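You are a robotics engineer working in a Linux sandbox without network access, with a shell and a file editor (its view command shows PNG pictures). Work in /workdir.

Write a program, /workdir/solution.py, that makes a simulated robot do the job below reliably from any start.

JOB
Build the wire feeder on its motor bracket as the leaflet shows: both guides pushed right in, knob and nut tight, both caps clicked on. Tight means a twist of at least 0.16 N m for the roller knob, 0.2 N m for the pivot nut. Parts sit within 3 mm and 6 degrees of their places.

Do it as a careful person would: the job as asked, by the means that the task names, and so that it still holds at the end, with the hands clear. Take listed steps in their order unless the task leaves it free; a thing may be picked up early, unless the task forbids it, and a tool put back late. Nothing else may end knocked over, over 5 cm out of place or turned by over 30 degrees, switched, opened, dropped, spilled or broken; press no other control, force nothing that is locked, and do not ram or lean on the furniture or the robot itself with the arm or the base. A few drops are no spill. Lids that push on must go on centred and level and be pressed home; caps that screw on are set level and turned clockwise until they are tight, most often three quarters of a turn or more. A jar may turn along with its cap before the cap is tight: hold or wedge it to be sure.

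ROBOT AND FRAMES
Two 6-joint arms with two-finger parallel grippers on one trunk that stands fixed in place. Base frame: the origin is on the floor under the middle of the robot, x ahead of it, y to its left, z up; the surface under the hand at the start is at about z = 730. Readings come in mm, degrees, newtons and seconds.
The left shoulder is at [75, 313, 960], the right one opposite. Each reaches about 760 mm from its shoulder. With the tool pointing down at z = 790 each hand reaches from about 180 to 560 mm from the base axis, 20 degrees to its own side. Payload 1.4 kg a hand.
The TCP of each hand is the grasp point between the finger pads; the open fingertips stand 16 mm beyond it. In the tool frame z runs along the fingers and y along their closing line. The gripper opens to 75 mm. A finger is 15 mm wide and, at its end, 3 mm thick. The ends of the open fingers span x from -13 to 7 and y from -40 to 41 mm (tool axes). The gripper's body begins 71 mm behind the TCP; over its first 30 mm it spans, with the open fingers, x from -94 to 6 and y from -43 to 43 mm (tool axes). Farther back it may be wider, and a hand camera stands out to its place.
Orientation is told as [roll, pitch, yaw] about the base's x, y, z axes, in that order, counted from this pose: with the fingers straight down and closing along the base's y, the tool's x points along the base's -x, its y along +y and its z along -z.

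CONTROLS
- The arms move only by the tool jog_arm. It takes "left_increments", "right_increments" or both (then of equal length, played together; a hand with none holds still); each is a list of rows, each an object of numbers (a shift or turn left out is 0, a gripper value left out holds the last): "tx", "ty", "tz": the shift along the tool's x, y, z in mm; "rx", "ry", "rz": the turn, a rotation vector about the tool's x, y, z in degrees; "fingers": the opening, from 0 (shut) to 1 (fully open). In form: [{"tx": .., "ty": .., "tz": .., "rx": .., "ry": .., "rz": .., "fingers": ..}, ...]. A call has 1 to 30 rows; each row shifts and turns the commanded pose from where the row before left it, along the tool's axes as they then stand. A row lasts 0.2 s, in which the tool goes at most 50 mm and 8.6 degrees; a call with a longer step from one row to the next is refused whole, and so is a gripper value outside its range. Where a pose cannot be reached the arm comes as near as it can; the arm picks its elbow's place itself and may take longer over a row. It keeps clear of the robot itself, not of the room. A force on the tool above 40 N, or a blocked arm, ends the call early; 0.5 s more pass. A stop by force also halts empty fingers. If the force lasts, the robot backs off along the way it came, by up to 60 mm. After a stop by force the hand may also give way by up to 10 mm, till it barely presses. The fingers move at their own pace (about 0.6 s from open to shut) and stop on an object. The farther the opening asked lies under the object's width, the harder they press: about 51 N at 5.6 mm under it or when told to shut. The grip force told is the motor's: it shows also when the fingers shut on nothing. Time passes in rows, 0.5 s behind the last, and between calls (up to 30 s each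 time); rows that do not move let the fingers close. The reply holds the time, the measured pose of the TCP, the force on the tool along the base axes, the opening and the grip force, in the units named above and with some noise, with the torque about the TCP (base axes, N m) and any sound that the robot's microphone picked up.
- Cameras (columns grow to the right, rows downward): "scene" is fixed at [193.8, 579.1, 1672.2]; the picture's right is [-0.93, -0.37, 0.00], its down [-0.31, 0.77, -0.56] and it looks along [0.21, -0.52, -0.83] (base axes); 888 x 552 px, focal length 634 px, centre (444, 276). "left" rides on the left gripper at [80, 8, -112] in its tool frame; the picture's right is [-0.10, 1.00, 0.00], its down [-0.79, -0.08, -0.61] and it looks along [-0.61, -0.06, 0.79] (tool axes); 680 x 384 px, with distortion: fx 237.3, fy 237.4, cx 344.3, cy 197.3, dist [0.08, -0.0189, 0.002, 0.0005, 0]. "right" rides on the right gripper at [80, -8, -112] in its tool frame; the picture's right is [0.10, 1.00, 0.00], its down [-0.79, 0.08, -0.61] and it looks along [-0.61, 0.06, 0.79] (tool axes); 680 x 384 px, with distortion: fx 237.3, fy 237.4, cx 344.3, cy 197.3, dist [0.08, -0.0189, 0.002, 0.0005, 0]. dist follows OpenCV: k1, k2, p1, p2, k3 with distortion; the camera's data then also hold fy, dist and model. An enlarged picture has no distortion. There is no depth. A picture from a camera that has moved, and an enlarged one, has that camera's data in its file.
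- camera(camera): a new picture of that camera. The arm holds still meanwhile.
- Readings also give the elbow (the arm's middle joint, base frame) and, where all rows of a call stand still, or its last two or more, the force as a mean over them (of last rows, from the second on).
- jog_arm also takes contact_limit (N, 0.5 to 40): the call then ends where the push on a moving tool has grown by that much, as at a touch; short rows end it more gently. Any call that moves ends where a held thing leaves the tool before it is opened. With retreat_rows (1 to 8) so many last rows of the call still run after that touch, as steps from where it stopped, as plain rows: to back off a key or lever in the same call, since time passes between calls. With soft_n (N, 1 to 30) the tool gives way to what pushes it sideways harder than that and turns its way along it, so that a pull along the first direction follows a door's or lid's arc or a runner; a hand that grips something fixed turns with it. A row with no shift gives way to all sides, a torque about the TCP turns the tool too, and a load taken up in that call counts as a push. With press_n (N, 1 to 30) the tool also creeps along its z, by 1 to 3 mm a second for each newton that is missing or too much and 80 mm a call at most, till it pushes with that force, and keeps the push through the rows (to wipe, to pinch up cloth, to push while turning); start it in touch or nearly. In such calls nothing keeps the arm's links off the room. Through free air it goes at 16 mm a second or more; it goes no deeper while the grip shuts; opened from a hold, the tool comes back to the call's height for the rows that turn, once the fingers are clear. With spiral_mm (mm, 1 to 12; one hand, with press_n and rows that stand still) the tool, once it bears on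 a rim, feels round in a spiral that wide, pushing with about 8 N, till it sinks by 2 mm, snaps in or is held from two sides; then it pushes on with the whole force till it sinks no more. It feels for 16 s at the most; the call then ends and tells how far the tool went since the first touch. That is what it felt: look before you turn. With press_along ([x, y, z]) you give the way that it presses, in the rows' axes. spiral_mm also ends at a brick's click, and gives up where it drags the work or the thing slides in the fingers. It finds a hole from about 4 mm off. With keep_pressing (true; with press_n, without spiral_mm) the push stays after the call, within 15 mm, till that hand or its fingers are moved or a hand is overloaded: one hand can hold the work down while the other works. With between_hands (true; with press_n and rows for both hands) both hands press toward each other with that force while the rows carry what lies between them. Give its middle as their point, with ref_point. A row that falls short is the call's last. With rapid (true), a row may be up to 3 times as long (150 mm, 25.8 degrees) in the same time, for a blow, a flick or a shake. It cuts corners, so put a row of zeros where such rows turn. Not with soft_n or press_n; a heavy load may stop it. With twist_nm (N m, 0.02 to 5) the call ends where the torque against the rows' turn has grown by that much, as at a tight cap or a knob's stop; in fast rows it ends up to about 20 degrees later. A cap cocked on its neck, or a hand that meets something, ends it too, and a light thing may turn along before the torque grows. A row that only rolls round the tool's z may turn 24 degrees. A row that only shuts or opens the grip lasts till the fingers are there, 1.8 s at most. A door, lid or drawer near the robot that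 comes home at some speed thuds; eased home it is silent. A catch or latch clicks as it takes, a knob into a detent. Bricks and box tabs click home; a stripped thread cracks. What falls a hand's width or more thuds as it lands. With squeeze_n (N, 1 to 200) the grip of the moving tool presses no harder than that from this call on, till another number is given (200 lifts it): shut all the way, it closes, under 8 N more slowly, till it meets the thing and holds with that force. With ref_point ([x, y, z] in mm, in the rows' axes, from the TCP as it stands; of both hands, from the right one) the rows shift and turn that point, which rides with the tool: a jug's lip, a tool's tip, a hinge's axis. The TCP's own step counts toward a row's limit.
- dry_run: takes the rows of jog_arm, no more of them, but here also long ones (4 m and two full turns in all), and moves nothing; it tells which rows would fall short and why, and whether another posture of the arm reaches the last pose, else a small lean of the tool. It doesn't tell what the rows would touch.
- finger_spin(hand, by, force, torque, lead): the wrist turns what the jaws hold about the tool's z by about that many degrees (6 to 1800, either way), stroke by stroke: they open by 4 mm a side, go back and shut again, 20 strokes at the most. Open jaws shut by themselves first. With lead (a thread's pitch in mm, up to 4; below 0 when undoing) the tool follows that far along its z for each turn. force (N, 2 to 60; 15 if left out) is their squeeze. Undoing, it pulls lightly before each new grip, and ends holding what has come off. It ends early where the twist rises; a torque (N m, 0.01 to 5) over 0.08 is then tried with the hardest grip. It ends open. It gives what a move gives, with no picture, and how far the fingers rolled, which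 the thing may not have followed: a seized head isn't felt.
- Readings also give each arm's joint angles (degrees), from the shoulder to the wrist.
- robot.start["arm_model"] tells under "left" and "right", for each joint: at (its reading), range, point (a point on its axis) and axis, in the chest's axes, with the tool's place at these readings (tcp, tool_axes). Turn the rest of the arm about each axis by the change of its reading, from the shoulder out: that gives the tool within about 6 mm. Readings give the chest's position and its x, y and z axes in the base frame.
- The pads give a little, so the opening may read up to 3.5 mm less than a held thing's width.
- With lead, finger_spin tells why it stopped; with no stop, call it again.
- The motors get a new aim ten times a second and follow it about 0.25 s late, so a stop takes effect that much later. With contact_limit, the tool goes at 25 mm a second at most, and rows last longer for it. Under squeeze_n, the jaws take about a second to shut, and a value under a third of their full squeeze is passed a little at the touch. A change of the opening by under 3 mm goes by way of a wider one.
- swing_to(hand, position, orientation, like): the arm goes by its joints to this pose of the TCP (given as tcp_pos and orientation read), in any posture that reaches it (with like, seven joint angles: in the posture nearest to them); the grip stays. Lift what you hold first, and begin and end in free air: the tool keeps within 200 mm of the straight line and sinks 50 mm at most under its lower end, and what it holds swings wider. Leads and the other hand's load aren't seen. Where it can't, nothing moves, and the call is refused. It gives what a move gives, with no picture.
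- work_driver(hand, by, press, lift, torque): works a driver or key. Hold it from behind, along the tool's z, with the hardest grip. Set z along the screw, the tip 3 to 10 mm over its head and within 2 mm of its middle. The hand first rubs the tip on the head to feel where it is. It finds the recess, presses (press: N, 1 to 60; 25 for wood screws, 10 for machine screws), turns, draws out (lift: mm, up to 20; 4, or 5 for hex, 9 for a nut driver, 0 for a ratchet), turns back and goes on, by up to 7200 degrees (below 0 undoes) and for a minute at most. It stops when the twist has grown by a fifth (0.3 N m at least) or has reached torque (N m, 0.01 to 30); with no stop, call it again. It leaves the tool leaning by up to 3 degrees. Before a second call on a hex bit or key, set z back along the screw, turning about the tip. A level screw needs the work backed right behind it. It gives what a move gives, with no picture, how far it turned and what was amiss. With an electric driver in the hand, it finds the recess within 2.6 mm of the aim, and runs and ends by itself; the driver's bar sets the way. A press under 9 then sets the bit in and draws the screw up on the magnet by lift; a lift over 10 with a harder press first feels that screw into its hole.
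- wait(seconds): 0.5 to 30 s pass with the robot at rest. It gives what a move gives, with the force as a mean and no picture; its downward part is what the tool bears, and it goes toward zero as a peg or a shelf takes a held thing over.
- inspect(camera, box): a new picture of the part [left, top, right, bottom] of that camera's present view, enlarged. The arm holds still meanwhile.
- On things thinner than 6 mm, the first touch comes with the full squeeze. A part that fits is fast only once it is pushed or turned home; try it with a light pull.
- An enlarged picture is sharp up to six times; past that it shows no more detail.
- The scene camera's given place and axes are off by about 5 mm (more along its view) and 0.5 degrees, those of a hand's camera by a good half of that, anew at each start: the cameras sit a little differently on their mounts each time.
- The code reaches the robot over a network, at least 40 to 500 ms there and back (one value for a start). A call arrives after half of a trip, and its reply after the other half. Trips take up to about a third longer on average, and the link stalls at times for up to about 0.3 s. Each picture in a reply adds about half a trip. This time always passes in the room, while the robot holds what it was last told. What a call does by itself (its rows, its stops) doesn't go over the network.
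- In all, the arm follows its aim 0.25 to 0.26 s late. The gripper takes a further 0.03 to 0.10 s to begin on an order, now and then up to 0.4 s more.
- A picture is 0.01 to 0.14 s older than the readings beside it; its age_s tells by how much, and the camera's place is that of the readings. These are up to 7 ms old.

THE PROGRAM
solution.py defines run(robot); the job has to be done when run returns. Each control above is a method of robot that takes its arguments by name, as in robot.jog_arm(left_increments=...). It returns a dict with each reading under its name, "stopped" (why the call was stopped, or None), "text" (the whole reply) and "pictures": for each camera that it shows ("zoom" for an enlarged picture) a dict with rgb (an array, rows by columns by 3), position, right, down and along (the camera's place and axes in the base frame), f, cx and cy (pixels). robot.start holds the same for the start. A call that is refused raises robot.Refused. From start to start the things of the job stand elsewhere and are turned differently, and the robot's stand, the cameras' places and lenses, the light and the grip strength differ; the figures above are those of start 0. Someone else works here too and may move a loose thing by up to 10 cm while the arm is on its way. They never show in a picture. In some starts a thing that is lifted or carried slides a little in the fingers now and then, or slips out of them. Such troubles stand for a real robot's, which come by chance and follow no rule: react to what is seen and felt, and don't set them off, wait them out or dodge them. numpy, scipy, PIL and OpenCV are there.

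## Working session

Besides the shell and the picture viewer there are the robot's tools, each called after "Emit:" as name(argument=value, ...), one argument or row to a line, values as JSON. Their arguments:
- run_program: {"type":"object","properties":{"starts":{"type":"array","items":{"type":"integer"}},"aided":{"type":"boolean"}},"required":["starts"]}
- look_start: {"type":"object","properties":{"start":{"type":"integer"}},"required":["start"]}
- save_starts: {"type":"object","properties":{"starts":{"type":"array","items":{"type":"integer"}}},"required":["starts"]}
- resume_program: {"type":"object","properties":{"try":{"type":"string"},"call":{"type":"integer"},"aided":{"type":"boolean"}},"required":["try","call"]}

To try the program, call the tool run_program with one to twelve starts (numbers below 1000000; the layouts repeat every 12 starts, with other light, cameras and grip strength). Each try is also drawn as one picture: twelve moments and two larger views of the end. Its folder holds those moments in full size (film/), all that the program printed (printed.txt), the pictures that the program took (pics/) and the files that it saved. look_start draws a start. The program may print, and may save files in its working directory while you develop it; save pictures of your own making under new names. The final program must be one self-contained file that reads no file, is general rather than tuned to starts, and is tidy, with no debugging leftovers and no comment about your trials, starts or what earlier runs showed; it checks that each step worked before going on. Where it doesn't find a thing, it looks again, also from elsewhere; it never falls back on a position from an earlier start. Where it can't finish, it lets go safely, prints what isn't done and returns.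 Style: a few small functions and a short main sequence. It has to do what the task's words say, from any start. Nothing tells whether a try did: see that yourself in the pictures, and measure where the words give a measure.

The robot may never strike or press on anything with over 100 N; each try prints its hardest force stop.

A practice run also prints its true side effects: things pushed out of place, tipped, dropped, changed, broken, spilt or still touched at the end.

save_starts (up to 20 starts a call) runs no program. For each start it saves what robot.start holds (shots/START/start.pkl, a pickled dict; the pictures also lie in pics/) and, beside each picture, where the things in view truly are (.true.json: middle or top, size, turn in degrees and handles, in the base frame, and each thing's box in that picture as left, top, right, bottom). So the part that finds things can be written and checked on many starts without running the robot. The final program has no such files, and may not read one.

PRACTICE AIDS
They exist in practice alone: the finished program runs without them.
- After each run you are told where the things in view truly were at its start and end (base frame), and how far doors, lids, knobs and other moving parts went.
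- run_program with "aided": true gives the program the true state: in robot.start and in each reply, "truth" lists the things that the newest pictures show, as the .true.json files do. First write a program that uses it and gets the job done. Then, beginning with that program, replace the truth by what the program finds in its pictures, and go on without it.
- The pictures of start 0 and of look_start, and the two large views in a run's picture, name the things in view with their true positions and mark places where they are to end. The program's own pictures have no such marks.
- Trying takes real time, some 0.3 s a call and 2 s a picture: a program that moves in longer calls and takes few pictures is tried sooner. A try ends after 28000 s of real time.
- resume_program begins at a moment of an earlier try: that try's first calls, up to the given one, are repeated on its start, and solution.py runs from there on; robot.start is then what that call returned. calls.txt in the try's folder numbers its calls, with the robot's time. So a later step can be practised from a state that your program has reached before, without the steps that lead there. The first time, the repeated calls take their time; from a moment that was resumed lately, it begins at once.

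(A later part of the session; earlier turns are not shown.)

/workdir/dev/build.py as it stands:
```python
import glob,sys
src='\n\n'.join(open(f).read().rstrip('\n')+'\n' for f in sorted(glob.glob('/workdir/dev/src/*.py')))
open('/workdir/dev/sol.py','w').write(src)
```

```bash
cd /workdir; cat dev/src/45_ground* dev/src/50_bench* dev/src/55_look*
```

```text
# ---------------------------------------------------------------------------------------------- the table top

class Ground:
    """A map of how high the table, the boards and their cradles stand; NaN where none of them has been seen."""
    CELL, CORNER = 2.0, np.array([100, -700])

    def __init__(self):
        self.levels = np.full((350, 700), np.nan)
        self.places = np.dstack([np.moveaxis(np.indices(self.levels.shape), 0, 2) * self.CELL + self.CORNER,
                                 np.full(self.levels.shape, TABLE + 10)])
        self.filled = self.unseen = self.room = self.boards = self.tops = np.zeros(self.levels.shape)

    def learn(self, picture, colours):
        grey = np.log(picture.rgb[..., 1] + 6)
        size = picture.scale_on_table()
        bumps = np.abs(cv2.GaussianBlur(grey, (0, 0), 0.5 * size) - cv2.GaussianBlur(grey, (0, 0), 1.2 * size)) > 0.035
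        wood = ndimage.minimum_filter(colours == WOOD, 3 + int(2 * size))
        inner = ndimage.minimum_filter(colours == GREEN, int(7 * size)) & ~ndimage.maximum_filter(wood, int(20 * size))
        cradles = ndimage.maximum_filter(bumps & inner, int(4 * size))
        levels = np.select([cradles, colours == GREEN, wood], [23, 10, 0], np.nan)
        seen = carry(inv(picture.camera), self.places)
        pixels = picture.project(seen)
        shown = picture.shows(pixels) & (norm(seen, axis=2) < 520)
        found = levels[tuple(pixels[shown].round().astype(int).T[::-1])]
        self.levels[shown] = np.where(np.isnan(found), self.levels[shown], found)
        self.unseen, nearest = ndimage.distance_transform_edt(np.isnan(self.levels), self.CELL, return_indices=True)
        self.filled = self.levels[tuple(nearest)]
        self.room = sum(ndimage.distance_transform_edt((self.filled == level) & (self.unseen < 5), self.CELL)
                        for level in (0, 10))
        self.boards = ndimage.minimum_filter(np.minimum(self.filled, 10), 5)
        self.tops = self.filled + np.clip(2 * self.unseen - 40, 0, 200) * (self.places[..., 0] > 590)

    def under(self, points, layer):
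        """What a layer of the map holds under these points."""
        cells = np.clip((points[..., :2] - self.CORNER) / self.CELL + 0.5, 0, np.subtract(layer.shape, 1)).astype(int)
        return layer[cells[..., 0], cells[..., 1]]
# ---------------------------------------------------------------------------------------------- the bench

PLATE = np.array([(x, y, z) for x in (-55, 55) for y in (-58, 58) for z in (66, 85)], float)


class Bench:
    """What is known of the work: the hands, the bracket with all that is on it, and the loose parts."""

    def __init__(self, robot):
        self.hands = [Hand(robot, 'left'), Hand(robot, 'right')]
        self.parts, self.mounted = leaflet(), []
        self.bare_bracket, self.bracket = bracket_shape(), None
        self.ground = Ground()

    def assembly(self, but=None):
        return self.bare_bracket + joined(part.shape.plain().at(part.seat) for part in self.mounted if part is not but)

    def loose(self):
        return [part for part in self.parts if part not in self.mounted]

    def obstacles(self, but=None):
        loose = [part.shape.plain().at(part.pose) for part in self.loose() if part.pose is not None and part is not but]
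        return joined([self.assembly().plain().at(self.bracket), *loose])

    def make_way_for(self, hand):
        for other in self.hands:
            if other is not hand:
                park(other)


def park(hand):
    place = shift(230, 440 * hand.side, 960) @ turn(Z, 40 * hand.side) @ DOWN
    if norm(hand.pose[:3, 3] - place[:3, 3]) > 30:
        hand.travel(place)


def calibrate_mount(hand):
    """Finds where the camera sits on the hand, from how it sees the open fingers."""
    edges = finger_edges(hand.opening)
    picture = hand.snap(carry(hand.pose, edges.edges[:, 0]), 5)
    picture.cover = Shape()
    guesses = [hand.pose @ shift(x, 0, -x) for x in (0, -3, 3)]
    tool, quality = best_fit(edges, guesses, picture, 10, (6, 6, 6, 0.001, 0.001, 0.001))
    log('mount', hand.name, to_step(inv(hand.pose) @ tool), quality)
    if quality > 0.4:
        hand.mount = inv(tool) @ picture.camera


def spot_bracket(shape, picture):
    """The bracket's likeliest pose in a wide picture, and how well it fits there."""
    scale = picture.scale_on_table()
    dark = (colour_map(picture, Shape()) == GREY) & (picture.rgb.mean(2) < 110)
    near, far = (cv2.blur(dark.astype(np.float32), (int(span * scale),) * 2) for span in (130, 260))
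    score, best = near - 0.7 * far, (HERE, 0.0)
    for _ in range(3):
        pixel = cv2.minMaxLoc(score)[3]
        cv2.circle(score, pixel, int(60 * scale), -1, -1)
        place = picture.on_level(np.array(pixel), TABLE + 35) - 35 * Z
        guesses = [shift(place) @ turn(Z, heading) for heading in range(0, 360, 5)]
        fit = best_fit(shape, guesses, picture, 45, (15, 15, 15, 5, 5, 5), grain=2.5, tries=6)
        best = max(best, fit, key=lambda fit: fit[1])
        if best[1] > 0.55:
            break
    return best


def find_bracket(bench):
    for ahead, hand in itertools.product((340, 270, 420), bench.hands):
        bench.make_way_for(hand)
        hand.travel(hand.raised(shift(ahead, 80 * hand.side, 950) @ turn(Y, -15) @ DOWN, TABLE + 165), TABLE + 165)
        area = [(ahead + x, y * hand.side, TABLE + 50) for x in (-60, 260) for y in (-220, 200)]
        pose, quality = spot_bracket(bench.assembly(), hand.snap(area, 0))
        log('spot', pose[:3, 3], quality)
        if quality > 0.45:
            bench.bracket = pose
            return
    raise Trouble('the bracket is not to be found')


def see_bracket(bench, hand, cover=Shape(), slack=6):
    """Finds the bracket near where it was."""
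    shape = bench.assembly()
    picture = hand.snap(carry(bench.bracket, PLATE), slack)
    pose, quality = best_fit(shape, [bench.bracket], picture, slack, (9, 9, 9, 3, 3, 3), cover, grain=1)
    log('bracket', hand.name, to_step(inv(bench.bracket) @ pose), quality)
    if quality < 0.3:
        raise Trouble('the bracket is not where it was')
    bench.bracket = pose
    for part in bench.mounted:
        if not part.round:
            see_swing(bench, part, picture, cover)


def see_swing(bench, part, picture, cover):
    """Finds how far the arm or the lever has swung on its post, and moves the seats on it along."""
    to_camera = inv(picture.camera)
    cover = (cover + picture.cover + bench.assembly(but=part).at(bench.bracket)).at(to_camera)
    seat = to_camera @ bench.bracket @ part.seat
    fits = [fit_edges(part.shape, seat @ turn(Z, angle), picture, 2, [0.001] * 5 + [3], cover) for angle in (0, -3, 3)]
    pose, quality = max(fits, key=lambda fit: fit[1])
    log('swing', part.name, to_step(inv(seat) @ pose)[5], to_step(part.seat)[5], quality)
    if quality > 0.25:
        swung = part.seat @ turn(Z, to_step(inv(seat) @ pose)[5]) @ inv(part.seat)
        for other in bench.parts:
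            if other is part or other.rides == part.name:
                other.seat = swung @ other.seat


def bracket_views(hand, bracket, count):
    """Tool poses from which the camera sees the bracket, in postures as unlike each other as can be."""
    top = carry(bracket, 70 * Z)
    heading = np.degrees(np.arctan2(top[1] - 300 * hand.side, top[0] - 60))
    poses = np.array([shift(top) @ turn(Z, heading) @ turn(Y, -lean) @ turn(X, aside) @ turn(Z, roll) @ DOWN @ shift(back)
                      for lean in (0, 15, -15, 30) for aside in (0, -15, 15) for roll in (0, -80, 80)
                      for back in ((-20, 0, -95), (90, 0, -110))])
    poses = poses[(hand.leeway(poses) > 8) & [carry(pose, HAND_POINTS)[:, 2].min() > TABLE + 125 for pose in poses]]
    joints, chosen = joints_for(hand.root, poses) * [2, 2, 1, 1, 2, 1], [0]
    while len(chosen) < count:
        chosen.append(norm(joints[:, None] - joints[chosen], axis=2).min(1).argmax())
    return poses[[0] + sorted(chosen[1:], key=lambda k: joints[k, 5])]


def fit_offsets(bench, sightings):
    """Finds the arms' offsets with which all sightings agree on one level bracket, and the tips stay near their readings."""
    def level(place):
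        return shift(place[0], place[1], TABLE) @ turn(Z, place[2])

    def misfits(values):
        errors = dict(zip(bench.hands, values[3:].reshape(2, 9)))
        gaps = [error / [15, 8, 6, 1, 1, 1, 4, 3, 4] for error in errors.values()]
        for hand, motors, seen in sightings:
            tool = tool_pose(hand.told_root + errors[hand][:3], motors + errors[hand][3:])
            gaps.append(to_step(inv(level(values) @ shift(70 * Z)) @ tool @ seen @ shift(70 * Z)) * [1, 1, 1, 3, 3, 3])
            gaps.append((tool - tool_pose(hand.told_root, motors))[:3, 3] / 25)
        return np.concatenate(gaps)

    heading = np.degrees(np.arctan2(bench.bracket[1, 0], bench.bracket[0, 0]))
    found = least_squares(misfits, np.r_[bench.bracket[:2, 3], heading, np.zeros(18)], loss='soft_l1', f_scale=2)
    bench.bracket = level(found.x)
    for hand, error in zip(bench.hands, found.x[3:].reshape(2, 9)):
        hand.root, hand.offsets = hand.told_root + error[:3], error[3:]
    log('offsets', found.x, found.fun[18:].reshape(-1, 9)[:, :6].std(0))


def calibrate(bench):
    sightings = []
    for hand in bench.hands:
        bench.make_way_for(hand)
        for view in bracket_views(hand, bench.bracket, 6):
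            first = all(other is not hand for other, *_ in sightings)
            hand.travel(hand.raised(view, TABLE + 165) if first else view)
            if first:
                calibrate_mount(hand)
            see_bracket(bench, hand, slack=45 if first else 20)
            sightings.append((hand, hand.motors, inv(hand.pose) @ bench.bracket))
            fit_offsets(bench, sightings)


# ---------------------------------------------------------------------------------------------- finding the parts

DOUBTFUL, SURE = 0.2, 0.45


def identify(bench, hand, suspects, place, floor):
    """Looks closely at a blob and notes the suspect that fits it best, unless that fitted better elsewhere."""
    cover, best = bench.assembly().at(bench.bracket), (None, None, DOUBTFUL)
    for large in (False, True):
        group = [part for part in suspects if (part.size > 70) == large]
        if group and best[2] < 0.55:
            picture = hand.snap([place], 95 if large else 38)
            colours = colour_map(picture, cover)
            fits = [(part, *recognise(part, picture, colours, cover, place, floor=floor)) for part in group]
            log('blob', place, [(part.name, round(float(sure), 2)) for part, _, sure in fits])
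            best = max(best, *fits, key=lambda fit: fit[2])
    part, pose, sure = best
    if part and sure > part.sure:
        part.pose, part.sure = pose, sure


def search(bench, hand, area, crowding):
    """Maps an area of the table and looks in it for the parts that are not surely known."""
    picture = hand.snap(area, 0)
    colours = colour_map(picture, bench.assembly().at(bench.bracket))
    bench.ground.learn(picture, colours)
    for colour, place, _ in blobs(picture, colours, crowding):
        suspects = [part for part in bench.loose() if part.colour == colour]
        known = joined(part.shape.plain().at(part.pose) for part in bench.loose() if part.sure > SURE)
        on_table = bench.ground.under(place, bench.ground.unseen) < 22
        if on_table and known.distance(place, 20) > 12 and any(part.sure < SURE for part in suspects):
            identify(bench, hand, suspects, place, TABLE + 5)


def survey(bench, wanted=None, crowding=0.6):
    """Searches the whole table, or till the wanted part is found."""
    for hand in bench.hands[::-1]:
        bench.make_way_for(hand)
        hand.open_to(75)
        for ahead, lean, near, far in ((230, 0, 150, 350), (380, 5, 320, 520), (490, 18, 480, 690)):
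            hand.travel(hand.raised(shift(ahead, 240 * hand.side, 945) @ turn(Y, -lean) @ DOWN, TABLE))
            for span in ((-50, 270), (230, 550)):
                search(bench, hand, [(x, y * hand.side, TABLE + 10) for x in (near, far) for y in span], crowding)
                if wanted and wanted.sure > SURE:
                    return


def viewpoints(bench, place, distance):
    """Hands and tool poses from which a place can be seen: the nearer hand first, and each from several sides."""
    for hand in sorted(bench.hands, key=lambda hand: norm(place - hand.root)):
        heading = np.degrees(np.arctan2(*(place - hand.root)[1::-1]))
        for roll in (0, 75, -75):
            poses = np.array([shift(place) @ turn(Z, heading) @ turn(Y, -lean) @ turn(Z, roll) @ shift(distance * Z) @ DOWN
                              for lean in (0, 15, 30, 40)])
            for pose in poses[hand.leeway(poses) > 3][:1]:
                yield hand, hand.raised(pose, TABLE + 125)


def find_again(bench, part):
    """Looks for a part round where it was last, from several sides, and then all over the table."""
    if part.pose is not None:
        place = carry(part.pose, part.middle) * [1, 1, 0] + TABLE * Z
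        for hand, pose in itertools.islice(viewpoints(bench, place, 200), 4):
            bench.make_way_for(hand)
            hand.travel(pose)
            hand.open_to(75)
            search(bench, hand, place + 130 * spokes(8), 0.7)
            if part.sure:
                return
    survey(bench, part, crowding=1.1)
    if not part.sure:
        raise Trouble(f'the {part.name} is not to be found')


def spun(part, pose, across):
    """A round part's pose, spun so that its y comes nearest to the given direction."""
    x, y, _ = across @ pose[:3, :3]
    return pose @ turn(Z, np.degrees(np.arctan2(-x, y))) if part.round else pose


def see_loose(bench, hand, part):
    """Measures a loose part anew from close by, with the ground round it."""
    picture = hand.snap(carry(part.pose, part.corners), 20)
    cover = bench.obstacles(but=part)
    colours = colour_map(picture, cover)
    bench.ground.learn(picture, colours)
    pose, sure = recognise(part, picture, colours, cover, carry(part.pose, part.mark), [part.pose])
    log('loose', part.name, pose[:3, 3], pose[:3, 2], 'moved', pose[:3, 3] - part.pose[:3, 3], sure)
    if sure < max(DOUBTFUL, part.sure / 2):
        part.sure = 0
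        raise Trouble(f'the {part.name} is not where it was')
    part.pose, part.sure = spun(part, pose, part.pose[:3, 1]), sure


def see_held(hand, part, held):
    """The part's pose in the tool's frame, measured near where it is thought to be, and else further off."""
    if hand.opening < part.width - 5:
        raise Trouble(f'the {part.name} has slipped out')
    doubt = (4, 0.5, 4, 0.5, 5, 0.001 if part.round else 5)
    best = HERE, 0.0
    for slack, swings in ((4, (0, -6, 6)), (10, range(-48, 49, 6))):
        picture = hand.snap(carry(hand.pose @ held, part.corners), slack + 2)
        spins = [0] if part.round else np.array(swings) / 2
        guesses = [hand.pose @ about(11 * Z, turn(Y, tilt)) @ held @ turn(Z, spin) for tilt in swings for spin in spins]
        best = max(best, best_fit(part.shape, guesses, picture, slack, doubt), key=lambda fit: fit[1])
        if best[1] > 0.45:
            break
    pose, quality = best
    log('held', part.name, (inv(hand.pose) @ pose)[:3, 3], to_step(inv(hand.pose @ held) @ pose), quality)
    if quality < DOUBTFUL:
        raise Trouble(f'the {part.name} is not to be seen between the fingers')
    hand.bulk = np.vstack([HAND_POINTS, carry(inv(hand.pose) @ pose, part.corners)])
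    return inv(hand.pose) @ pose
```

```bash
cd /workdir; cat dev/src/30_fit* dev/src/35_* dev/src/37_* dev/src/60_plan*; cat dev/lg
```

```text
# ---------------------------------------------------------------------------------------------- edge fitting

class Picture:
    """An enlarged, and so undistorted, picture with the camera's pose and the fingers that cover part of it."""

    def __init__(self, data, camera, cover):
        self.camera, self.cover = camera, cover
        self.rgb = data['rgb'].astype(np.float32)
        self.focal = data['f']
        self.centre = np.array([data['cx'], data['cy']]) - 0.5
        self.size = np.array(self.rgb.shape[1::-1])

    def project(self, points):
        return points[..., :2] / np.maximum(points[..., 2:], 1.0) * self.focal + self.centre

    def on_level(self, pixel, height):
        """The point at this height that the pixel shows."""
        ray = self.camera[:3, :3] @ [*(pixel - self.centre), self.focal]
        return self.camera[:3, 3] + ray * (height - self.camera[2, 3]) / min(ray[2], -1)

    def scale_on_table(self):
        """Pixels per mm where the middle of the picture meets the table."""
        return max(0.5, self.focal / carry(inv(self.camera), self.on_level(self.size / 2, TABLE))[2])

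    def silhouette(self, shape, margin):
        """The pixels that show the shape or come within `margin` mm of it."""
        mask = np.zeros(self.rgb.shape[:2], np.uint8)
        for corners, _ in shape.solids:
            seen = carry(inv(self.camera), corners)
            if seen[:, 2].min() > 5:
                outline = cv2.convexHull(self.project(seen).round().astype(np.int32))
                cv2.fillConvexPoly(mask, outline, 1)
                cv2.polylines(mask, [outline], True, 1, 1 + int(2 * margin * self.focal / seen[:, 2].max()))
        return mask > 0

    def shows(self, pixels, margin=2):
        return np.all((pixels > margin) & (pixels < self.size - 1 - margin), -1)

    def steps_across(self, pixels, normals, reach):
        """Offsets and strengths (0 to 1) of the colour steps on short lines through the pixels."""
        pace = max(1.0, reach / 10)
        offsets = np.arange(-np.ceil(reach / pace) - 2, np.ceil(reach / pace) + 3) * pace
        smooth = cv2.GaussianBlur(self.rgb, (0, 0), 0.8 * pace)
        lines = pixels[:, None] + offsets[:, None] * normals[:, None]
        beside = 1.5 * pace * normals[:, None, ::-1] * [1, -1]
        colours = sum(cv2.remap(smooth, (lines + k * beside).astype(np.float32), None, cv2.INTER_LINEAR,
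                                borderMode=cv2.BORDER_REPLICATE) for k in (-1, 0, 1)) / 3
        slope = norm(colours[:, 2:] - colours[:, :-2], axis=2)
        before, here, after = slope[:, :-2], slope[:, 1:-1], slope[:, 2:]
        strength = np.where((here > before) & (here >= after), np.maximum(here - 5, 0), 0)
        finer = np.clip(0.5 * (after - before) / np.maximum(2 * here - before - after, 1e-6), -1, 1)
        return offsets[2:-2] + finer * pace, strength / (strength + 20)


def visible_edges(shape, pose, picture, cover, most=1500):
    """The shape's edge samples that the picture shows, with their pixels and normals; in the camera's frame."""
    eye = inv(pose)[:3, 3]
    points, tangents = shape.outline(eye)
    kept = np.flatnonzero(picture.shows(picture.project(carry(pose, points))))
    kept = kept[::1 + len(kept) // most]
    kept = kept[~shape.hides(points[kept], eye) & ~cover.hides(carry(pose, points[kept]), np.zeros(3))]
    pixels = picture.project(carry(pose, points[kept]))
    along = unit(picture.project(carry(pose, points[kept] + 0.1 * tangents[kept])) - pixels)
    return points[kept], pixels, along[:, ::-1] * [1, -1]


class EdgeSearch:
    """The colour steps that a picture has near each of some edge samples."""

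    def __init__(self, picture, samples, pose, reach):
        self.picture = picture
        self.points, self.pixels, self.normals = samples
        self.scale = picture.focal / np.median(carry(pose, self.points)[:, 2])
        self.offsets, self.strengths = picture.steps_across(self.pixels, self.normals, max(3, reach * self.scale))

    def match(self, pose, spread):
        """For each sample: how far its likeliest edge lies (mm), its weight, and how a small step moves it."""
        seen = carry(pose, self.points)
        gaps = self.offsets - np.sum((self.picture.project(seen) - self.pixels) * self.normals, 1, keepdims=True)
        likely = self.strengths * np.exp(-0.5 * (gaps / max(spread * self.scale, 0.6)) ** 2)
        best = np.arange(len(gaps)), likely.argmax(1)
        push = np.c_[self.normals, -np.sum(self.normals * seen[:, :2], 1) / seen[:, 2]]
        push = (push * self.picture.focal / seen[:, 2:] / self.scale) @ pose[:3, :3]
        return gaps[best] / self.scale, likely[best], np.c_[push, np.radians(np.cross(self.points, push))]


def fit_edges(shape, guess, picture, reach, doubt, cover):
    """Moves a shape onto the picture's edges; returns its pose in the camera's frame and how well it fits (0 to 1).

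    `reach` is how far off the edges may lie, `doubt` how far off the guess may be along and about the shape's
    own axes, and `cover` what else stands before the camera.
    """
    pose, quality = guess, 0.0
    hold = np.diag(1 / np.square(doubt, dtype=float))
    for span in np.geomspace(reach, 0.6, 2 + int(np.log2(reach / 0.6))):
        samples = visible_edges(shape, pose, picture, cover)
        if len(samples[0]) < 10:
            return guess, 0.0
        search = EdgeSearch(picture, samples, pose, span)
        for spread in span * np.array([0.6, 0.45, 0.35, 0.25]):
            gaps, weights, moves = search.match(pose, spread)
            weighted = moves.T * weights / (4 * spread) ** 2
            strayed = to_step(inv(guess) @ pose)
            pose = pose @ from_step(np.linalg.solve(weighted @ moves + hold, weighted @ gaps - hold @ strayed))
            quality = np.minimum(2 * weights, 1).mean()
    return pose, quality
def edge_maps(picture, shrink, border):
    """How strongly each place of the shrunk picture looks like an edge, for eight directions."""
    small = cv2.resize(picture.rgb, None, fx=shrink, fy=shrink, interpolation=cv2.INTER_AREA)
    slope = (cv2.Sobel(small, -1, 1, 0) + 1j * cv2.Sobel(small, -1, 0, 1)) / 4
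    doubled = np.sum(slope ** 2, 2)
    strength = np.maximum(np.sqrt(np.abs(doubled)) - 5, 0)
    maps = []
    for angle in np.arange(8) * np.pi / 4:
        fitting = strength / (strength + 20) * np.maximum(np.cos(np.angle(doubled) - angle), 0) ** 2
        maps.append(np.pad(cv2.GaussianBlur(cv2.dilate(fitting, np.ones((3, 3))) + fitting, (0, 0), 0.7), border))
    return np.array(maps, np.float32) / 2


def slide_onto_edges(shape, guesses, picture, slack, grain, cover):
    """Slides each guess across the view, by up to `slack`, to where it matches best; the best comes first."""
    shrink = min(1.0, guesses[0][2, 3] / picture.focal / grain)
    span = int(slack / grain) + 1
    windows = sliding_window_view(edge_maps(picture, shrink, span + 1), (2 * span + 1,) * 2, (1, 2))
    scored = []
    for guess in guesses:
        points, pixels, normals = visible_edges(shape, guess, picture, cover, most=240)
        if len(points) >= 10:
            ways = np.round(np.arctan2(normals[:, 1], normals[:, 0]) * 8 / np.pi).astype(int) % 8
            columns, rows = (pixels * shrink).astype(int).T + 1
            _, score, _, best = cv2.minMaxLoc(windows[ways, rows, columns].sum(0) / (len(points) + 5))
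            across = (np.array(best) - span) / shrink * carry(guess, points)[:, 2].mean() / picture.focal
            scored.append((score, shift(*across, 0) @ guess))
    return [guess for _, guess in sorted(scored, key=lambda entry: -entry[0])]


def best_fit(shape, guesses, picture, slack, doubt, cover=Shape(), grain=0.6, tries=3):
    """The pose near one of the guesses at which the shape fits the picture best, and how well it does."""
    to_camera = inv(picture.camera)
    cover = (cover + picture.cover).at(to_camera)
    starts = slide_onto_edges(shape, to_camera @ guesses, picture, slack, grain, cover)[:tries]
    fits = [fit_edges(shape, start, picture, reach * grain, doubt, cover) for start in starts for reach in (2, 5)]
    pose, quality = max(fits, key=lambda fit: fit[1], default=(HERE, 0.0))
    return picture.camera @ pose, quality
# ---------------------------------------------------------------------------------------------- knowing the parts

def colour_map(picture, cover):
    """The colour of each pixel, or HIDDEN behind the cover. The camera's cast is taken from the wood and the boards."""
    logs = np.log(cv2.GaussianBlur(picture.rgb, (0, 0), 1.0) + 6)
    tints = logs[..., ::2] - logs[..., 1:2]
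    casts = np.vstack([tints[::4, ::4].reshape(-1, 2) - usual for usual in ((0.11, -0.26), (-0.35, -0.155))])
    casts = casts[np.abs(casts).max(1) < 0.13]
    red, blue = np.moveaxis(tints - (np.median(casts, 0) if len(casts) > 1000 else 0), 2, 0)
    rules = {HIDDEN: picture.silhouette(cover + picture.cover, 3), BLUE: (blue > 0.28) & (blue - red > 0.68),
             RED: red > 0.4 + 0.3 * np.maximum(-0.55 - blue, 0), YELLOW: blue < -0.5,
             GREEN: red + 0.5 * blue < -0.24, GREY: blue - 0.4 * red > -0.12}
    return np.select(list(rules.values()), list(rules), WOOD).astype(np.uint8)


def blobs(picture, colours, crowding):
    """Colour, place and area (mm2) of the patches that may be parts; `crowding` limits that colour round them."""
    scale = picture.scale_on_table()
    for colour in (BLUE, RED, YELLOW, GREY):
        mask = (colours == colour).astype(np.float32)
        if colour == GREY:
            mask = (cv2.GaussianBlur(mask, (0, 0), 3 * scale) > 0.6) & (cv2.blur(mask, (int(70 * scale),) * 2) < crowding)
        mask = cv2.morphologyEx(mask.astype(np.uint8), cv2.MORPH_CLOSE, np.ones((int(8 * scale),) * 2))
        _, _, stats, middles = cv2.connectedComponentsWithStats(mask)
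        for count, middle in zip(stats[1:, cv2.CC_STAT_AREA], middles[1:]):
            place = picture.on_level(middle, TABLE + 14)
            area = count * (carry(inv(picture.camera), place)[2] / picture.focal) ** 2
            if 25 < area < 4000 and 140 < place[0] < 740 and abs(place[1]) < 600:
                yield colour, place, area


def resting_turns(part):
    """The ways in which the part can lie on a flat table, but for its turn about the vertical."""
    hull = ConvexHull(part.corners)
    heights = -(hull.equations[:, :3] @ part.middle + hull.equations[:, 3])
    downs = []
    for height, down in sorted(zip(heights, hull.equations[:, :3]), key=lambda face: face[1][2]):
        steady = np.max(hull.equations @ [*(part.middle + height * down), 1]) < 1e-3 and height < 17
        down = np.array([np.hypot(*down[:2]), 0, down[2]]) if part.round else down
        if steady and not (part.height and down[2] > 0.1) and all(angle_between(down, other) > 20 for other in downs):
            downs.append(down)
    return [aimed(HERE, down + 1e-6 * X, -Z) for down in downs]


def laid(part, rotation, place):
    """The part's pose with this rotation, its mark over `place` and its lowest point level with that."""
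    mark, lowest = carry(rotation, part.mark), carry(rotation, part.corners)[:, 2].min()
    return shift(place - [mark[0], mark[1], lowest]) @ rotation


def guesses_at(part, eye, place, floor):
    """The poses in which the part may lie or lean on the floor, if the eye sees its mark in line with the place."""
    leaning = [turn(Y, tilt) for tilt in (22, 45, 158)[:2 if part.height else 3]] if part.size < 40 else []
    for rest in resting_turns(part) + leaning:
        count = 1 + int((12 + 0.35 * part.size) * (np.hypot(*rest[:2, 2]) if part.round else 1))
        for heading in np.arange(count) * 360 / count:
            pose = laid(part, turn(Z, heading) @ rest, floor * Z)
            mark = carry(pose, part.mark)
            yield shift(eye + (place - eye) * (mark[2] - eye[2]) / (place[2] - eye[2]) - mark) @ pose


def likeness(part, pose, picture, colours):
    """How much more of the part's colour there is inside its outline than just outside (0 to 1)."""
    inside, wider = (picture.silhouette(part.shape.at(pose), margin) & (colours != HIDDEN) for margin in (0, 4))
    own = np.isin(colours, (part.colour, GREY if part.colour == RED else part.colour))
    contrast = own[inside].sum() / (inside.sum() + 50) - own[wider & ~inside].sum() / (wider.sum() - inside.sum() + 1)
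    return np.clip(contrast / 0.6, 0, 1)


def settle(part, pose, picture, slack, cover):
    """Fits a loose part from the pose and from a few that lean and turn a little otherwise."""
    leans = [HERE] + [turn(axis, angle) for axis in spokes(6) for angle in (7, 14)]
    guesses = [about(carry(pose, part.middle), turn(Z, heading) @ lean) @ pose
               for heading in ((0, -4, 4) if part.size > 40 else [0]) for lean in leans]
    doubt = (6, 6, 6, 8, 8, 0.001 if part.round else 8)
    return best_fit(part.shape, guesses, picture, slack, doubt, cover, 0.4 + part.size / 200, 4)


def recognise(part, picture, colours, cover, place, hints=(), floor=TABLE + 5):
    """The pose in which the part fits best at a blob or near a hint, and how sure that is (0 to 1)."""
    guesses = list(guesses_at(part, picture.camera[:3, 3], place, floor))
    doubt = (6, 6, 6, 8, 8, 0.001 if part.round else 8)
    fits = [best_fit(part.shape, guesses, picture, 12 + part.size / 6, doubt, cover, 0.5 + part.size / 100, 5)]
    if fits[0][1] > 0.15:
        fits.append(settle(part, fits[0][0], picture, 5, cover))
    fits += [settle(part, hint, picture, 12, cover) for hint in hints]
    rated = []
    for pose, quality in fits:
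        afloat = max(0, abs(carry(pose, part.corners)[:, 2].min() - floor) - 10)
        rated.append((pose, quality * likeness(part, pose, picture, colours) * np.exp(-(afloat / 12) ** 2)))
    return max(rated, key=lambda fit: fit[1])
# ---------------------------------------------------------------------------------------------- choosing grips

SPINS = np.array([turn(Z, spin) for spin in range(0, 360, 15)])
STOPOVER_COST = 14


def grips(part):
    """Tool poses in the part's frame, by spin about its z and by tilt and place of the pads, and their costs.

    A grip costs the more, the shorter the line that the pads hold.
    """
    poses = np.array([shift(point) @ turn(Y, tilt) @ DOWN @ shift(0, 0, -depth) for tilt in np.arange(-180, 180, 7.5)
                      for point in np.linspace(*part.grip, 5)[1:-1] for depth in (11, 13)])
    x, _, z, _ = np.moveaxis(inv(poses) @ np.c_[np.linspace(*part.grip, 20), np.ones(20)].T, -2, 0)
    held = np.clip(np.minimum(np.minimum(16 - z, 6 - x), (x - z + 21) * 0.7) / 4, 0, 1).mean(-1)
    tools = SPINS[:, None] @ poses
    points = np.vstack([finger_points(part.width + 2, 0, 6), BODY_POINTS])
    free = part.shape.distance(placed(tools[:1] if part.round else tools, points), 1).min(-1) > 0
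    return tools, np.where(free, 1.5 / (held + 0.01), np.inf)


def placed(poses, points):
    """The points as each of many poses carries them."""
    return points @ np.swapaxes(poses[..., :3, :3], -1, -2) + poses[..., None, :3, 3]


def reach_costs(hand, tools, opening, clearance):
    """What it costs to have the tool at each of these poses; infinite where it is out of reach or hits something."""
    costs = np.full(tools.shape[:-2], np.inf)
    able = (tools[..., 2, 2] < -0.55) & (np.abs(tools[..., 2, 1]) < 0.3)
    able[able] = hand.leeway(tools[able]) > 4
    tools = tools[able]
    total = (np.degrees(np.arccos(-tools[:, 2, 2].clip(-1, 1))) / 25) ** 2 + (tools[:, 2, 1] / 0.15) ** 2
    total += 15 / hand.leeway(tools) + (60 / joints_for(hand.root, tools)[:, 2]) ** 3
    for points, least, ample in ((finger_points(opening, 0, 5), 0.7, 5), (BODY_POINTS, 3, 15)):
        gap = clearance(placed(tools, points), ample).min(-1)
        total += np.where(gap < least, np.inf, 6 * (1 - gap / ample) ** 2)
    costs[able] = total
    return costs


def table_costs(bench, hand, part, pose, tools, obstacles):
    """What each grip costs where the part lies on the table in this pose. The map is too rough to rule one out."""
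    corners, opening, tools = carry(pose, part.corners), part.width + 12, pose @ tools
    floor, table = corners[:, 2].min(), np.min(corners[:, 2] - bench.ground.under(corners, bench.ground.boards))
    costs = reach_costs(hand, tools, opening,
                        lambda points, limit: np.minimum(obstacles.distance(points, limit), 2 * (points[..., 2] - floor)))
    able = np.isfinite(costs)
    points = placed(tools[able], np.vstack([finger_points(opening + 4, 0, 8), BODY_POINTS]))
    sunk = table + bench.ground.under(points, bench.ground.tops) - points[..., 2]
    costs[able] += 4 * np.clip(sunk.max(-1), 0, 8)
    return costs


def ways_up(part):
    """How the part can sit on its seat: as it is and, if it fits either way up, turned over."""
    return [HERE, shift(part.height * Z) @ turn(X, 180)][:2 if part.height else 1]


def seat_costs(bench, hand, part, tools):
    """What each grip costs on each of the part's seats, which the hand must also be able to come up to."""
    poses = np.array([bench.bracket @ part.seat @ way_up @ tools for way_up in ways_up(part)])
    before = shift(bench.bracket[:3, :3] @ part.seat[:3, 2] * (part.travel + 10) + 5 * Z) @ poses
    costs = reach_costs(hand, poses, part.width + 6, bench.assembly().at(bench.bracket).distance)
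    return np.where(hand.leeway(before) > 2, costs, np.inf)


def any_spin(part, costs):
    return costs.min(0, keepdims=True) if part.round else costs


def free_spots(bench):
    """The roomiest places on the table to the left, in the middle and to the right, within easy reach."""
    ground = bench.ground
    for aside in (200, 0, -200):
        merit = np.minimum(ground.room, 70) - norm((ground.places[..., :2] - [370, aside]) / [25, 30], axis=2) ** 2
        cell = np.unravel_index(merit.argmax(), merit.shape)
        if ground.room[cell] > 25:
            yield np.array([*ground.places[cell][:2], TABLE + ground.filled[cell]])


class Routes:
    """The ways in which a part can get to its seat: in one grip, or laid down and taken anew in between."""

    def __init__(self, bench, part):
        self.bench, self.part = bench, part
        self.tools, self.holds = grips(part)
        self.direct = np.array([any_spin(part, seat_costs(bench, hand, part, self.tools).min(0)) for hand in bench.hands])

    def resting_places(self):
        """Groups of poses on free spots: first one at rest, then those from which the part topples into it."""
        part, ground, obstacles = self.part, self.bench.ground, self.bench.obstacles(but=self.part)
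        headings = range(0, 360, 60 if part.size < 40 else 30)
        for spot, rest, heading in itertools.product(free_spots(self.bench), resting_turns(part), headings):
            leans = (0, -20, 20) if part.size < 40 and rest[2, 2] > -0.9 else [0]
            poses = [laid(part, turn(Z, heading) @ turn(Y, lean) @ rest, spot) for lean in leans]
            corners = carry(poses[0], part.corners)
            level = np.all(ground.under(corners, ground.filled) == spot[2] - TABLE)
            if level and ground.under(corners, ground.room).min() > 8 and obstacles.distance(corners, 12).min() > 10:
                yield poses

    def stopovers(self):
        """Poses in which the part may be let go, the cost of the way on from each, and that from each grip."""
        bench, part = self.bench, self.part
        groups, obstacles = list(self.resting_places()), bench.obstacles(but=part)
        if not groups:
            raise Trouble(f'there is no room to lay the {part.name} down')
        poses, sizes = np.vstack(groups), [len(group) for group in groups]
        at_rest = np.repeat(np.cumsum(sizes) - sizes, sizes)
        costs = np.array([[any_spin(part, table_costs(bench, hand, part, pose, self.tools, obstacles))
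                           for hand in bench.hands] for pose in poses])
        onward = self.direct
        for _ in range(4):
            remaining = (costs + self.holds + onward).min((1, 2, 3))[at_rest] + STOPOVER_COST
            onward = np.minimum(self.direct, (costs.T + remaining).T.min(0))
        return poses, remaining, onward

    def first_grip(self, bent_on=None):
        """The hand and the grip that begin the cheapest way, favouring what a hand is already bent on."""
        bench, part = self.bench, self.part
        part.pose = spun(part, part.pose, np.cross(Z, part.pose[:3, 2]))
        costs = np.array([table_costs(bench, hand, part, part.pose, self.tools, bench.obstacles(but=part)) + self.holds
                          for hand in bench.hands])
        if bent_on:
            turned = norm((part.pose @ self.tools - bent_on.pose)[..., :3, :3], axis=(-2, -1))
            costs[bench.hands.index(bent_on)] += 4 * np.minimum(turned - 1, 0)
        totals = costs + self.direct
        if totals.min() > costs.min() + 4 + STOPOVER_COST:
            totals = costs + self.stopovers[2]
        which, *grip = np.unravel_index(totals.argmin(), totals.shape)
        log('plan', part.name, totals.min(), 'direct', (costs + self.direct).min(), 'here', costs.min(), which, 'spin', grip[0] * 15, 'tilt', grip[1] // 6 * 7.5 - 180, grip[1] % 6)
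        if np.isinf(totals.min()):
            part.sure = 0
            raise Trouble(f'neither hand can take the {part.name} as it lies')
        return bench.hands[which], self.tools[tuple(grip)]

    def best_seat(self, hand, held):
        """The pose on its seat to which the held part is best brought, and what that costs."""
        spins = SPINS if self.part.round else SPINS[:1]
        costs = seat_costs(self.bench, hand, self.part, spins @ inv(held))
        if self.part.torque:
            costs += 2 * sum(np.isinf(np.roll(costs, steps, 1)) for steps in range(1, 9))
        way_up, spin = np.unravel_index(costs.argmin(), costs.shape)
        return ways_up(self.part)[way_up] @ spins[spin], costs.min()

    def best_stopover(self, hand, held):
        """The pose in which the held part is best laid down."""
        poses, remaining, _ = self.stopovers
        spins, obstacles = SPINS if self.part.round else SPINS[:1], self.bench.obstacles(but=self.part)
        costs = np.array([table_costs(self.bench, hand, self.part, pose, spins @ inv(held) @ shift(-2 * Z), obstacles)
                          for pose in poses]) + np.minimum(remaining, 200)[:, None]
        if np.isinf(costs.min()):
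            raise Trouble(f'the {self.part.name} cannot be laid down as it is held')
        which, spin = np.unravel_index(costs.argmin(), costs.shape)
        log('stopover', poses[which][:3, 3], poses[which][:3, 2], costs.min(), remaining[which])
        return poses[which] @ spins[spin]
#!/bin/bash
# brief log
grep -v '\] offsets\|\] bracket\|\] held\|\] mount\|\] off \|\] blob\|\] near\|\] at grip\|\] closed\|\] seat cost\|\] swing' "$1/o.txt" | cut -c1-${2:-170}
```

```bash
cd /workdir/dev; python3 build.py; ls; ls ../runs | tail -5; df -h /workdir | tail -1
```

```text
__pycache__
a1.py
a2.py
b0.py
b1.pkl
b1.py
build.py
c1.py
c2.py
c3.py
dbg.py
dv.py
f0.py
f1.py
f2.py
f3.pkl
f3.py
f4.py
f5.py
fake.py
g1.py
g2.py
jg.py
k0.py
k1.py
k2.py
kin.py
lg
mont.py
old
p0.py
p1.py
p2.pkl
p2.py
p3.pkl
p3.py
plot.py
sol.py
src
tr.py
v
023_start2
024_start2
024_start3
024_start6
024_start9
/dev/vda        252G  3.1G   79G   4% /
```

Emit:
run_program(
  starts=[1,3,6,9],
)

```text
start 1: the program ran to its end; ended at 1028 s after 558 calls; force stops 0; side effects: wf nut is still touched; picture: runs/025_start1/film.png
truly, at the start (base frame, mm): feed motor bracket middle [463.0, -117.0, 781.0], turned -87.0 degrees; drive roller middle [236.0, -65.0, 736.0], turned -176.0 degrees; inlet guide middle [487.0, 124.0, 746.0], turned -164.0 degrees; outlet guide middle [456.0, -394.0, 746.0], turned 127.0 degrees; pressure arm middle [366.0, 235.0, 754.0], turned -159.0 degrees; pressure bearing middle [295.0, -183.0, 734.0], turned -86.0 degrees; tension lever middle [285.0, -379.0, 738.0], turned 5.0 degrees; roller knob middle [303.0, -70.0, 738.0], turned 81.0 degrees; pivot nut middle [493.0, 12.0, 737.0], turned -4.0 degrees; bearing cap middle [257.0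, -464.0, 736.0], turned -141.0 degrees; lever cap middle [369.0, -481.0, 736.0], turned -7.0 degrees; roller parts board middle [403.0, 154.0, 742.0], turned -103.0 degrees; lever parts board middle [423.0, -324.0, 742.0], turned -96.0 degrees
truly, at the end (base frame, mm): feed motor bracket middle [457.0, -135.0, 781.0], turned -85.0 degrees; drive roller middle [421.0, -138.0, 808.0], turned -68.0 degrees; inlet guide middle [433.0, -87.0, 807.0], turned 91.0 degrees; outlet guide middle [442.0, -185.0, 807.0], turned -85.0 degrees; pressure arm middle [456.0, -135.0, 810.0], turned -92.0 degrees; pressure bearing middle [295.0, -183.0, 734.0], turned -86.0 degrees; tension lever middle [285.0, -379.0, 738.0], turned 5.0 degrees; roller knob middle [421.0, -138.0, 823.0], turned 85.0 degrees; pivot nut middle [469.0, -89.0, 817.0], turned 4.0 degrees; bearing cap middle [257.0, -464.0, 736.0], turned -141.0 degrees; lever cap middle [369.0, -481.0, 736.0], turned -7.0 degrees; lever parts board middle [423.0, -324.0, 742.0], turned -96.0 degrees; wire feeder leaflet middle [739.0, -152.0, 863.0], turned -94.0 degrees; roller parts board middle [403.0, 154.0, 742.0], turned -103.0 degrees
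truly, parts that move: castor wheel turns from 0 (shut) to 360 (open) degrees: -0.1 at the start, -0.1 to -0.1 on the way, -0.1 at the end; castor fork turns from 0 (shut) to 360 (open) degrees: -1.6 at the start, -1.6 to -1.5 on the way, -1.5 at the end; castor fork turns from 0 (shut) to 360 (open) degrees: -1.5 at the start, -1.5 to -1.5 on the way, -1.5 at the end; castor fork turns from 0 (shut) to 360 (open) degrees: -1.6 at the start, -1.6 to -1.6 on the way, -1.6 at the end

start 3: the program ran to its end; ended at 164 s after 143 calls; force stops 0; side effects: wf inlet is still touched; picture: runs/025_start3/film.png
truly, at the start (base frame, mm): feed motor bracket middle [415.0, -29.0, 781.0], turned 42.0 degrees; drive roller middle [242.0, 78.0, 736.0], turned -37.0 degrees; inlet guide middle [560.0, 261.0, 736.0], turned 112.0 degrees; outlet guide middle [449.0, -187.0, 746.0], turned 99.0 degrees; pressure arm middle [340.0, 337.0, 744.0], turned 3.0 degrees; pressure bearing middle [239.0, -50.0, 734.0], turned 109.0 degrees; tension lever middle [281.0, -234.0, 742.0], turned 143.0 degrees; roller knob middle [263.0, 225.0, 738.0], turned 164.0 degrees; pivot nut middle [542.0, 119.0, 737.0], turned 112.0 degrees; bearing cap middle [272.0, -321.0, 736.0], turned 140.0 degrees; lever cap middle [393.0, -374.0, 736.0], turned -60.0 degrees; roller parts board middle [410.0, 230.0, 742.0], turned -90.0 degrees; lever parts board middle [410.0, -250.0, 742.0], turned -90.0 degrees; wire feeder leaflet middle [707.0, 38.0, 863.0], turned -90.0 degrees
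truly, at the end (base frame, mm): feed motor bracket middle [447.0, 2.0, 781.0], turned 46.0 degrees; drive roller middle [242.0, 78.0, 736.0], turned -37.0 degrees; inlet guide middle [427.0, -47.0, 808.0], turned -135.0 degrees; outlet guide middle [449.0, -187.0, 746.0], turned 99.0 degrees; pressure arm middle [340.0, 337.0, 744.0], turned 3.0 degrees; pressure bearing middle [239.0, -50.0, 734.0], turned 109.0 degrees; tension lever middle [281.0, -234.0, 742.0], turned 143.0 degrees; roller knob middle [263.0, 225.0, 738.0], turned 164.0 degrees; pivot nut middle [542.0, 119.0, 737.0], turned 112.0 degrees; bearing cap middle [272.0, -321.0, 736.0], turned 140.0 degrees; lever cap middle [393.0, -374.0, 736.0], turned -60.0 degrees; lever parts board middle [410.0, -250.0, 742.0], turned -90.0 degrees; castor wheel middle [376.0, -550.0, 746.0], turned to -0.1 degrees (shut 0.0, open 360.0); castor bag middle [383.0, -578.0, 751.0]; castor fork middle [383.0, -570.0, 750.0], turned to -1.6 degrees (shut 0.0, open 360.0); base castor middle [386.0, -589.0, 755.0], turned 174.0 degrees
truly, parts that move: castor wheel turns from 0 (shut) to 360 (open) degrees: -0.1 at the start, -0.1 to -0.1 on the way, -0.1 at the end; castor fork turns from 0 (shut) to 360 (open) degrees: -1.6 at the start, -1.6 to -1.5 on the way, -1.6 at the end

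start 6: the program ran to its end; ended at 181 s after 147 calls; force stops 0; side effects: wf inlet is still touched; picture: runs/025_start6/film.png
truly, at the start (base frame, mm): feed motor bracket middle [422.0, -55.0, 781.0], turned -45.0 degrees; drive roller middle [542.0, 298.0, 736.0], turned 126.0 degrees; inlet guide middle [515.0, 224.0, 746.0], turned 109.0 degrees; outlet guide middle [422.0, -286.0, 746.0], turned 177.0 degrees; pressure arm middle [318.0, 245.0, 744.0], turned -128.0 degrees; pressure bearing middle [537.0, -262.0, 744.0], turned -88.0 degrees; tension lever middle [563.0, -206.0, 738.0], turned 80.0 degrees; roller knob middle [374.0, 107.0, 748.0], turned -13.0 degrees; pivot nut middle [549.0, 168.0, 747.0], turned -165.0 degrees; bearing cap middle [299.0, -346.0, 736.0], turned 138.0 degrees; lever cap middle [485.0, -461.0, 736.0], turned -177.0 degrees; roller parts board middle [466.0, 166.0, 742.0], turned -89.0 degrees; locking peg middle [322.0, -664.0, 747.0], turned -90.0 degrees; castor wheel middle [425.0, -601.0, 746.0], turned to -0.1 degrees (shut 0.0, open 360.0); castor bag middle [433.0, -628.0, 751.0]; castor fork middle [433.0, -620.0, 750.0], turned to -1.6 degrees (shut 0.0, open 360.0)
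truly, at the end (base frame, mm): feed motor bracket middle [445.0, -76.0, 781.0], turned -43.0 degrees; drive roller middle [542.0, 298.0, 736.0], turned 126.0 degrees; inlet guide middle [395.0, -56.0, 808.0], turned 135.0 degrees; outlet guide middle [422.0, -286.0, 746.0], turned 177.0 degrees; pressure arm middle [318.0, 245.0, 744.0], turned -128.0 degrees; pressure bearing middle [537.0, -262.0, 744.0], turned -88.0 degrees; tension lever middle [563.0, -206.0, 738.0], turned 80.0 degrees; roller knob middle [374.0, 107.0, 748.0], turned -13.0 degrees; pivot nut middle [549.0, 168.0, 747.0], turned -165.0 degrees; bearing cap middle [299.0, -346.0, 736.0], turned 138.0 degrees; lever cap middle [485.0, -461.0, 736.0], turned -177.0 degrees; roller parts board middle [466.0, 166.0, 742.0], turned -89.0 degrees; lever parts board middle [460.0, -300.0, 742.0], turned -90.0 degrees; castor wheel middle [425.0, -601.0, 746.0], turned to -0.1 degrees (shut 0.0, open 360.0); castor fork middle [433.0, -620.0, 750.0], turned to -1.6 degrees (shut 0.0, open 360.0); castor bag middle [433.0, -628.0, 751.0]
truly, parts that move: castor wheel turns from 0 (shut) to 360 (open) degrees: -0.1 at the start, -0.1 to -0.1 on the way, -0.1 at the end; castor fork turns from 0 (shut) to 360 (open) degrees: -1.6 at the start, -1.6 to -1.5 on the way, -1.6 at the end

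start 9: the program ran to its end; ended at 585 s after 430 calls; force stops 0; side effects: none; picture: runs/025_start9/film.png
truly, at the start (base frame, mm): feed motor bracket middle [410.0, -110.0, 781.0], turned -90.0 degrees; drive roller middle [261.0, 226.0, 736.0], turned -21.0 degrees; inlet guide middle [563.0, 148.0, 736.0], turned 121.0 degrees; outlet guide middle [426.0, -305.0, 746.0], turned 62.0 degrees; pressure arm middle [245.0, 9.0, 744.0], turned -73.0 degrees; pressure bearing middle [571.0, -161.0, 734.0], turned -62.0 degrees; tension lever middle [455.0, -227.0, 738.0], turned 84.0 degrees; roller knob middle [336.0, 11.0, 738.0], turned 64.0 degrees; pivot nut middle [564.0, -17.0, 737.0], turned -21.0 degrees; bearing cap middle [271.0, -328.0, 736.0], turned 139.0 degrees; lever cap middle [412.0, -391.0, 746.0], turned 115.0 degrees; roller parts board middle [410.0, 130.0, 742.0], turned -90.0 degrees; lever parts board middle [472.0, -360.0, 742.0], turned -91.0 degrees; wire feeder leaflet middle [740.0, -138.0, 863.0], turned -89.0 degrees
truly, at the end (base frame, mm): feed motor bracket middle [404.0, -121.0, 781.0], turned -87.0 degrees; drive roller middle [368.0, -124.0, 808.0], turned 63.0 degrees; inlet guide middle [381.0, -73.0, 807.0], turned 90.0 degrees; outlet guide middle [387.0, -171.0, 807.0], turned -87.0 degrees; pressure arm middle [245.0, 9.0, 744.0], turned -73.0 degrees; pressure bearing middle [571.0, -161.0, 734.0], turned -62.0 degrees; tension lever middle [455.0, -227.0, 738.0], turned 84.0 degrees; roller knob middle [368.0, -123.0, 823.0], turned -11.0 degrees; pivot nut middle [564.0, -17.0, 737.0], turned -21.0 degrees; bearing cap middle [271.0, -328.0, 736.0], turned 139.0 degrees; lever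 cap middle [412.0, -391.0, 746.0], turned 115.0 degrees; roller parts board middle [410.0, 130.0, 742.0], turned -90.0 degrees
truly, parts that move: castor wheel turns from 0 (shut) to 360 (open) degrees: -0.1 at the start, -0.1 to -0.1 on the way, -0.1 at the end; castor fork turns from 0 (shut) to 360 (open) degrees: -1.6 at the start, -1.6 to -1.5 on the way, -1.6 at the end
```

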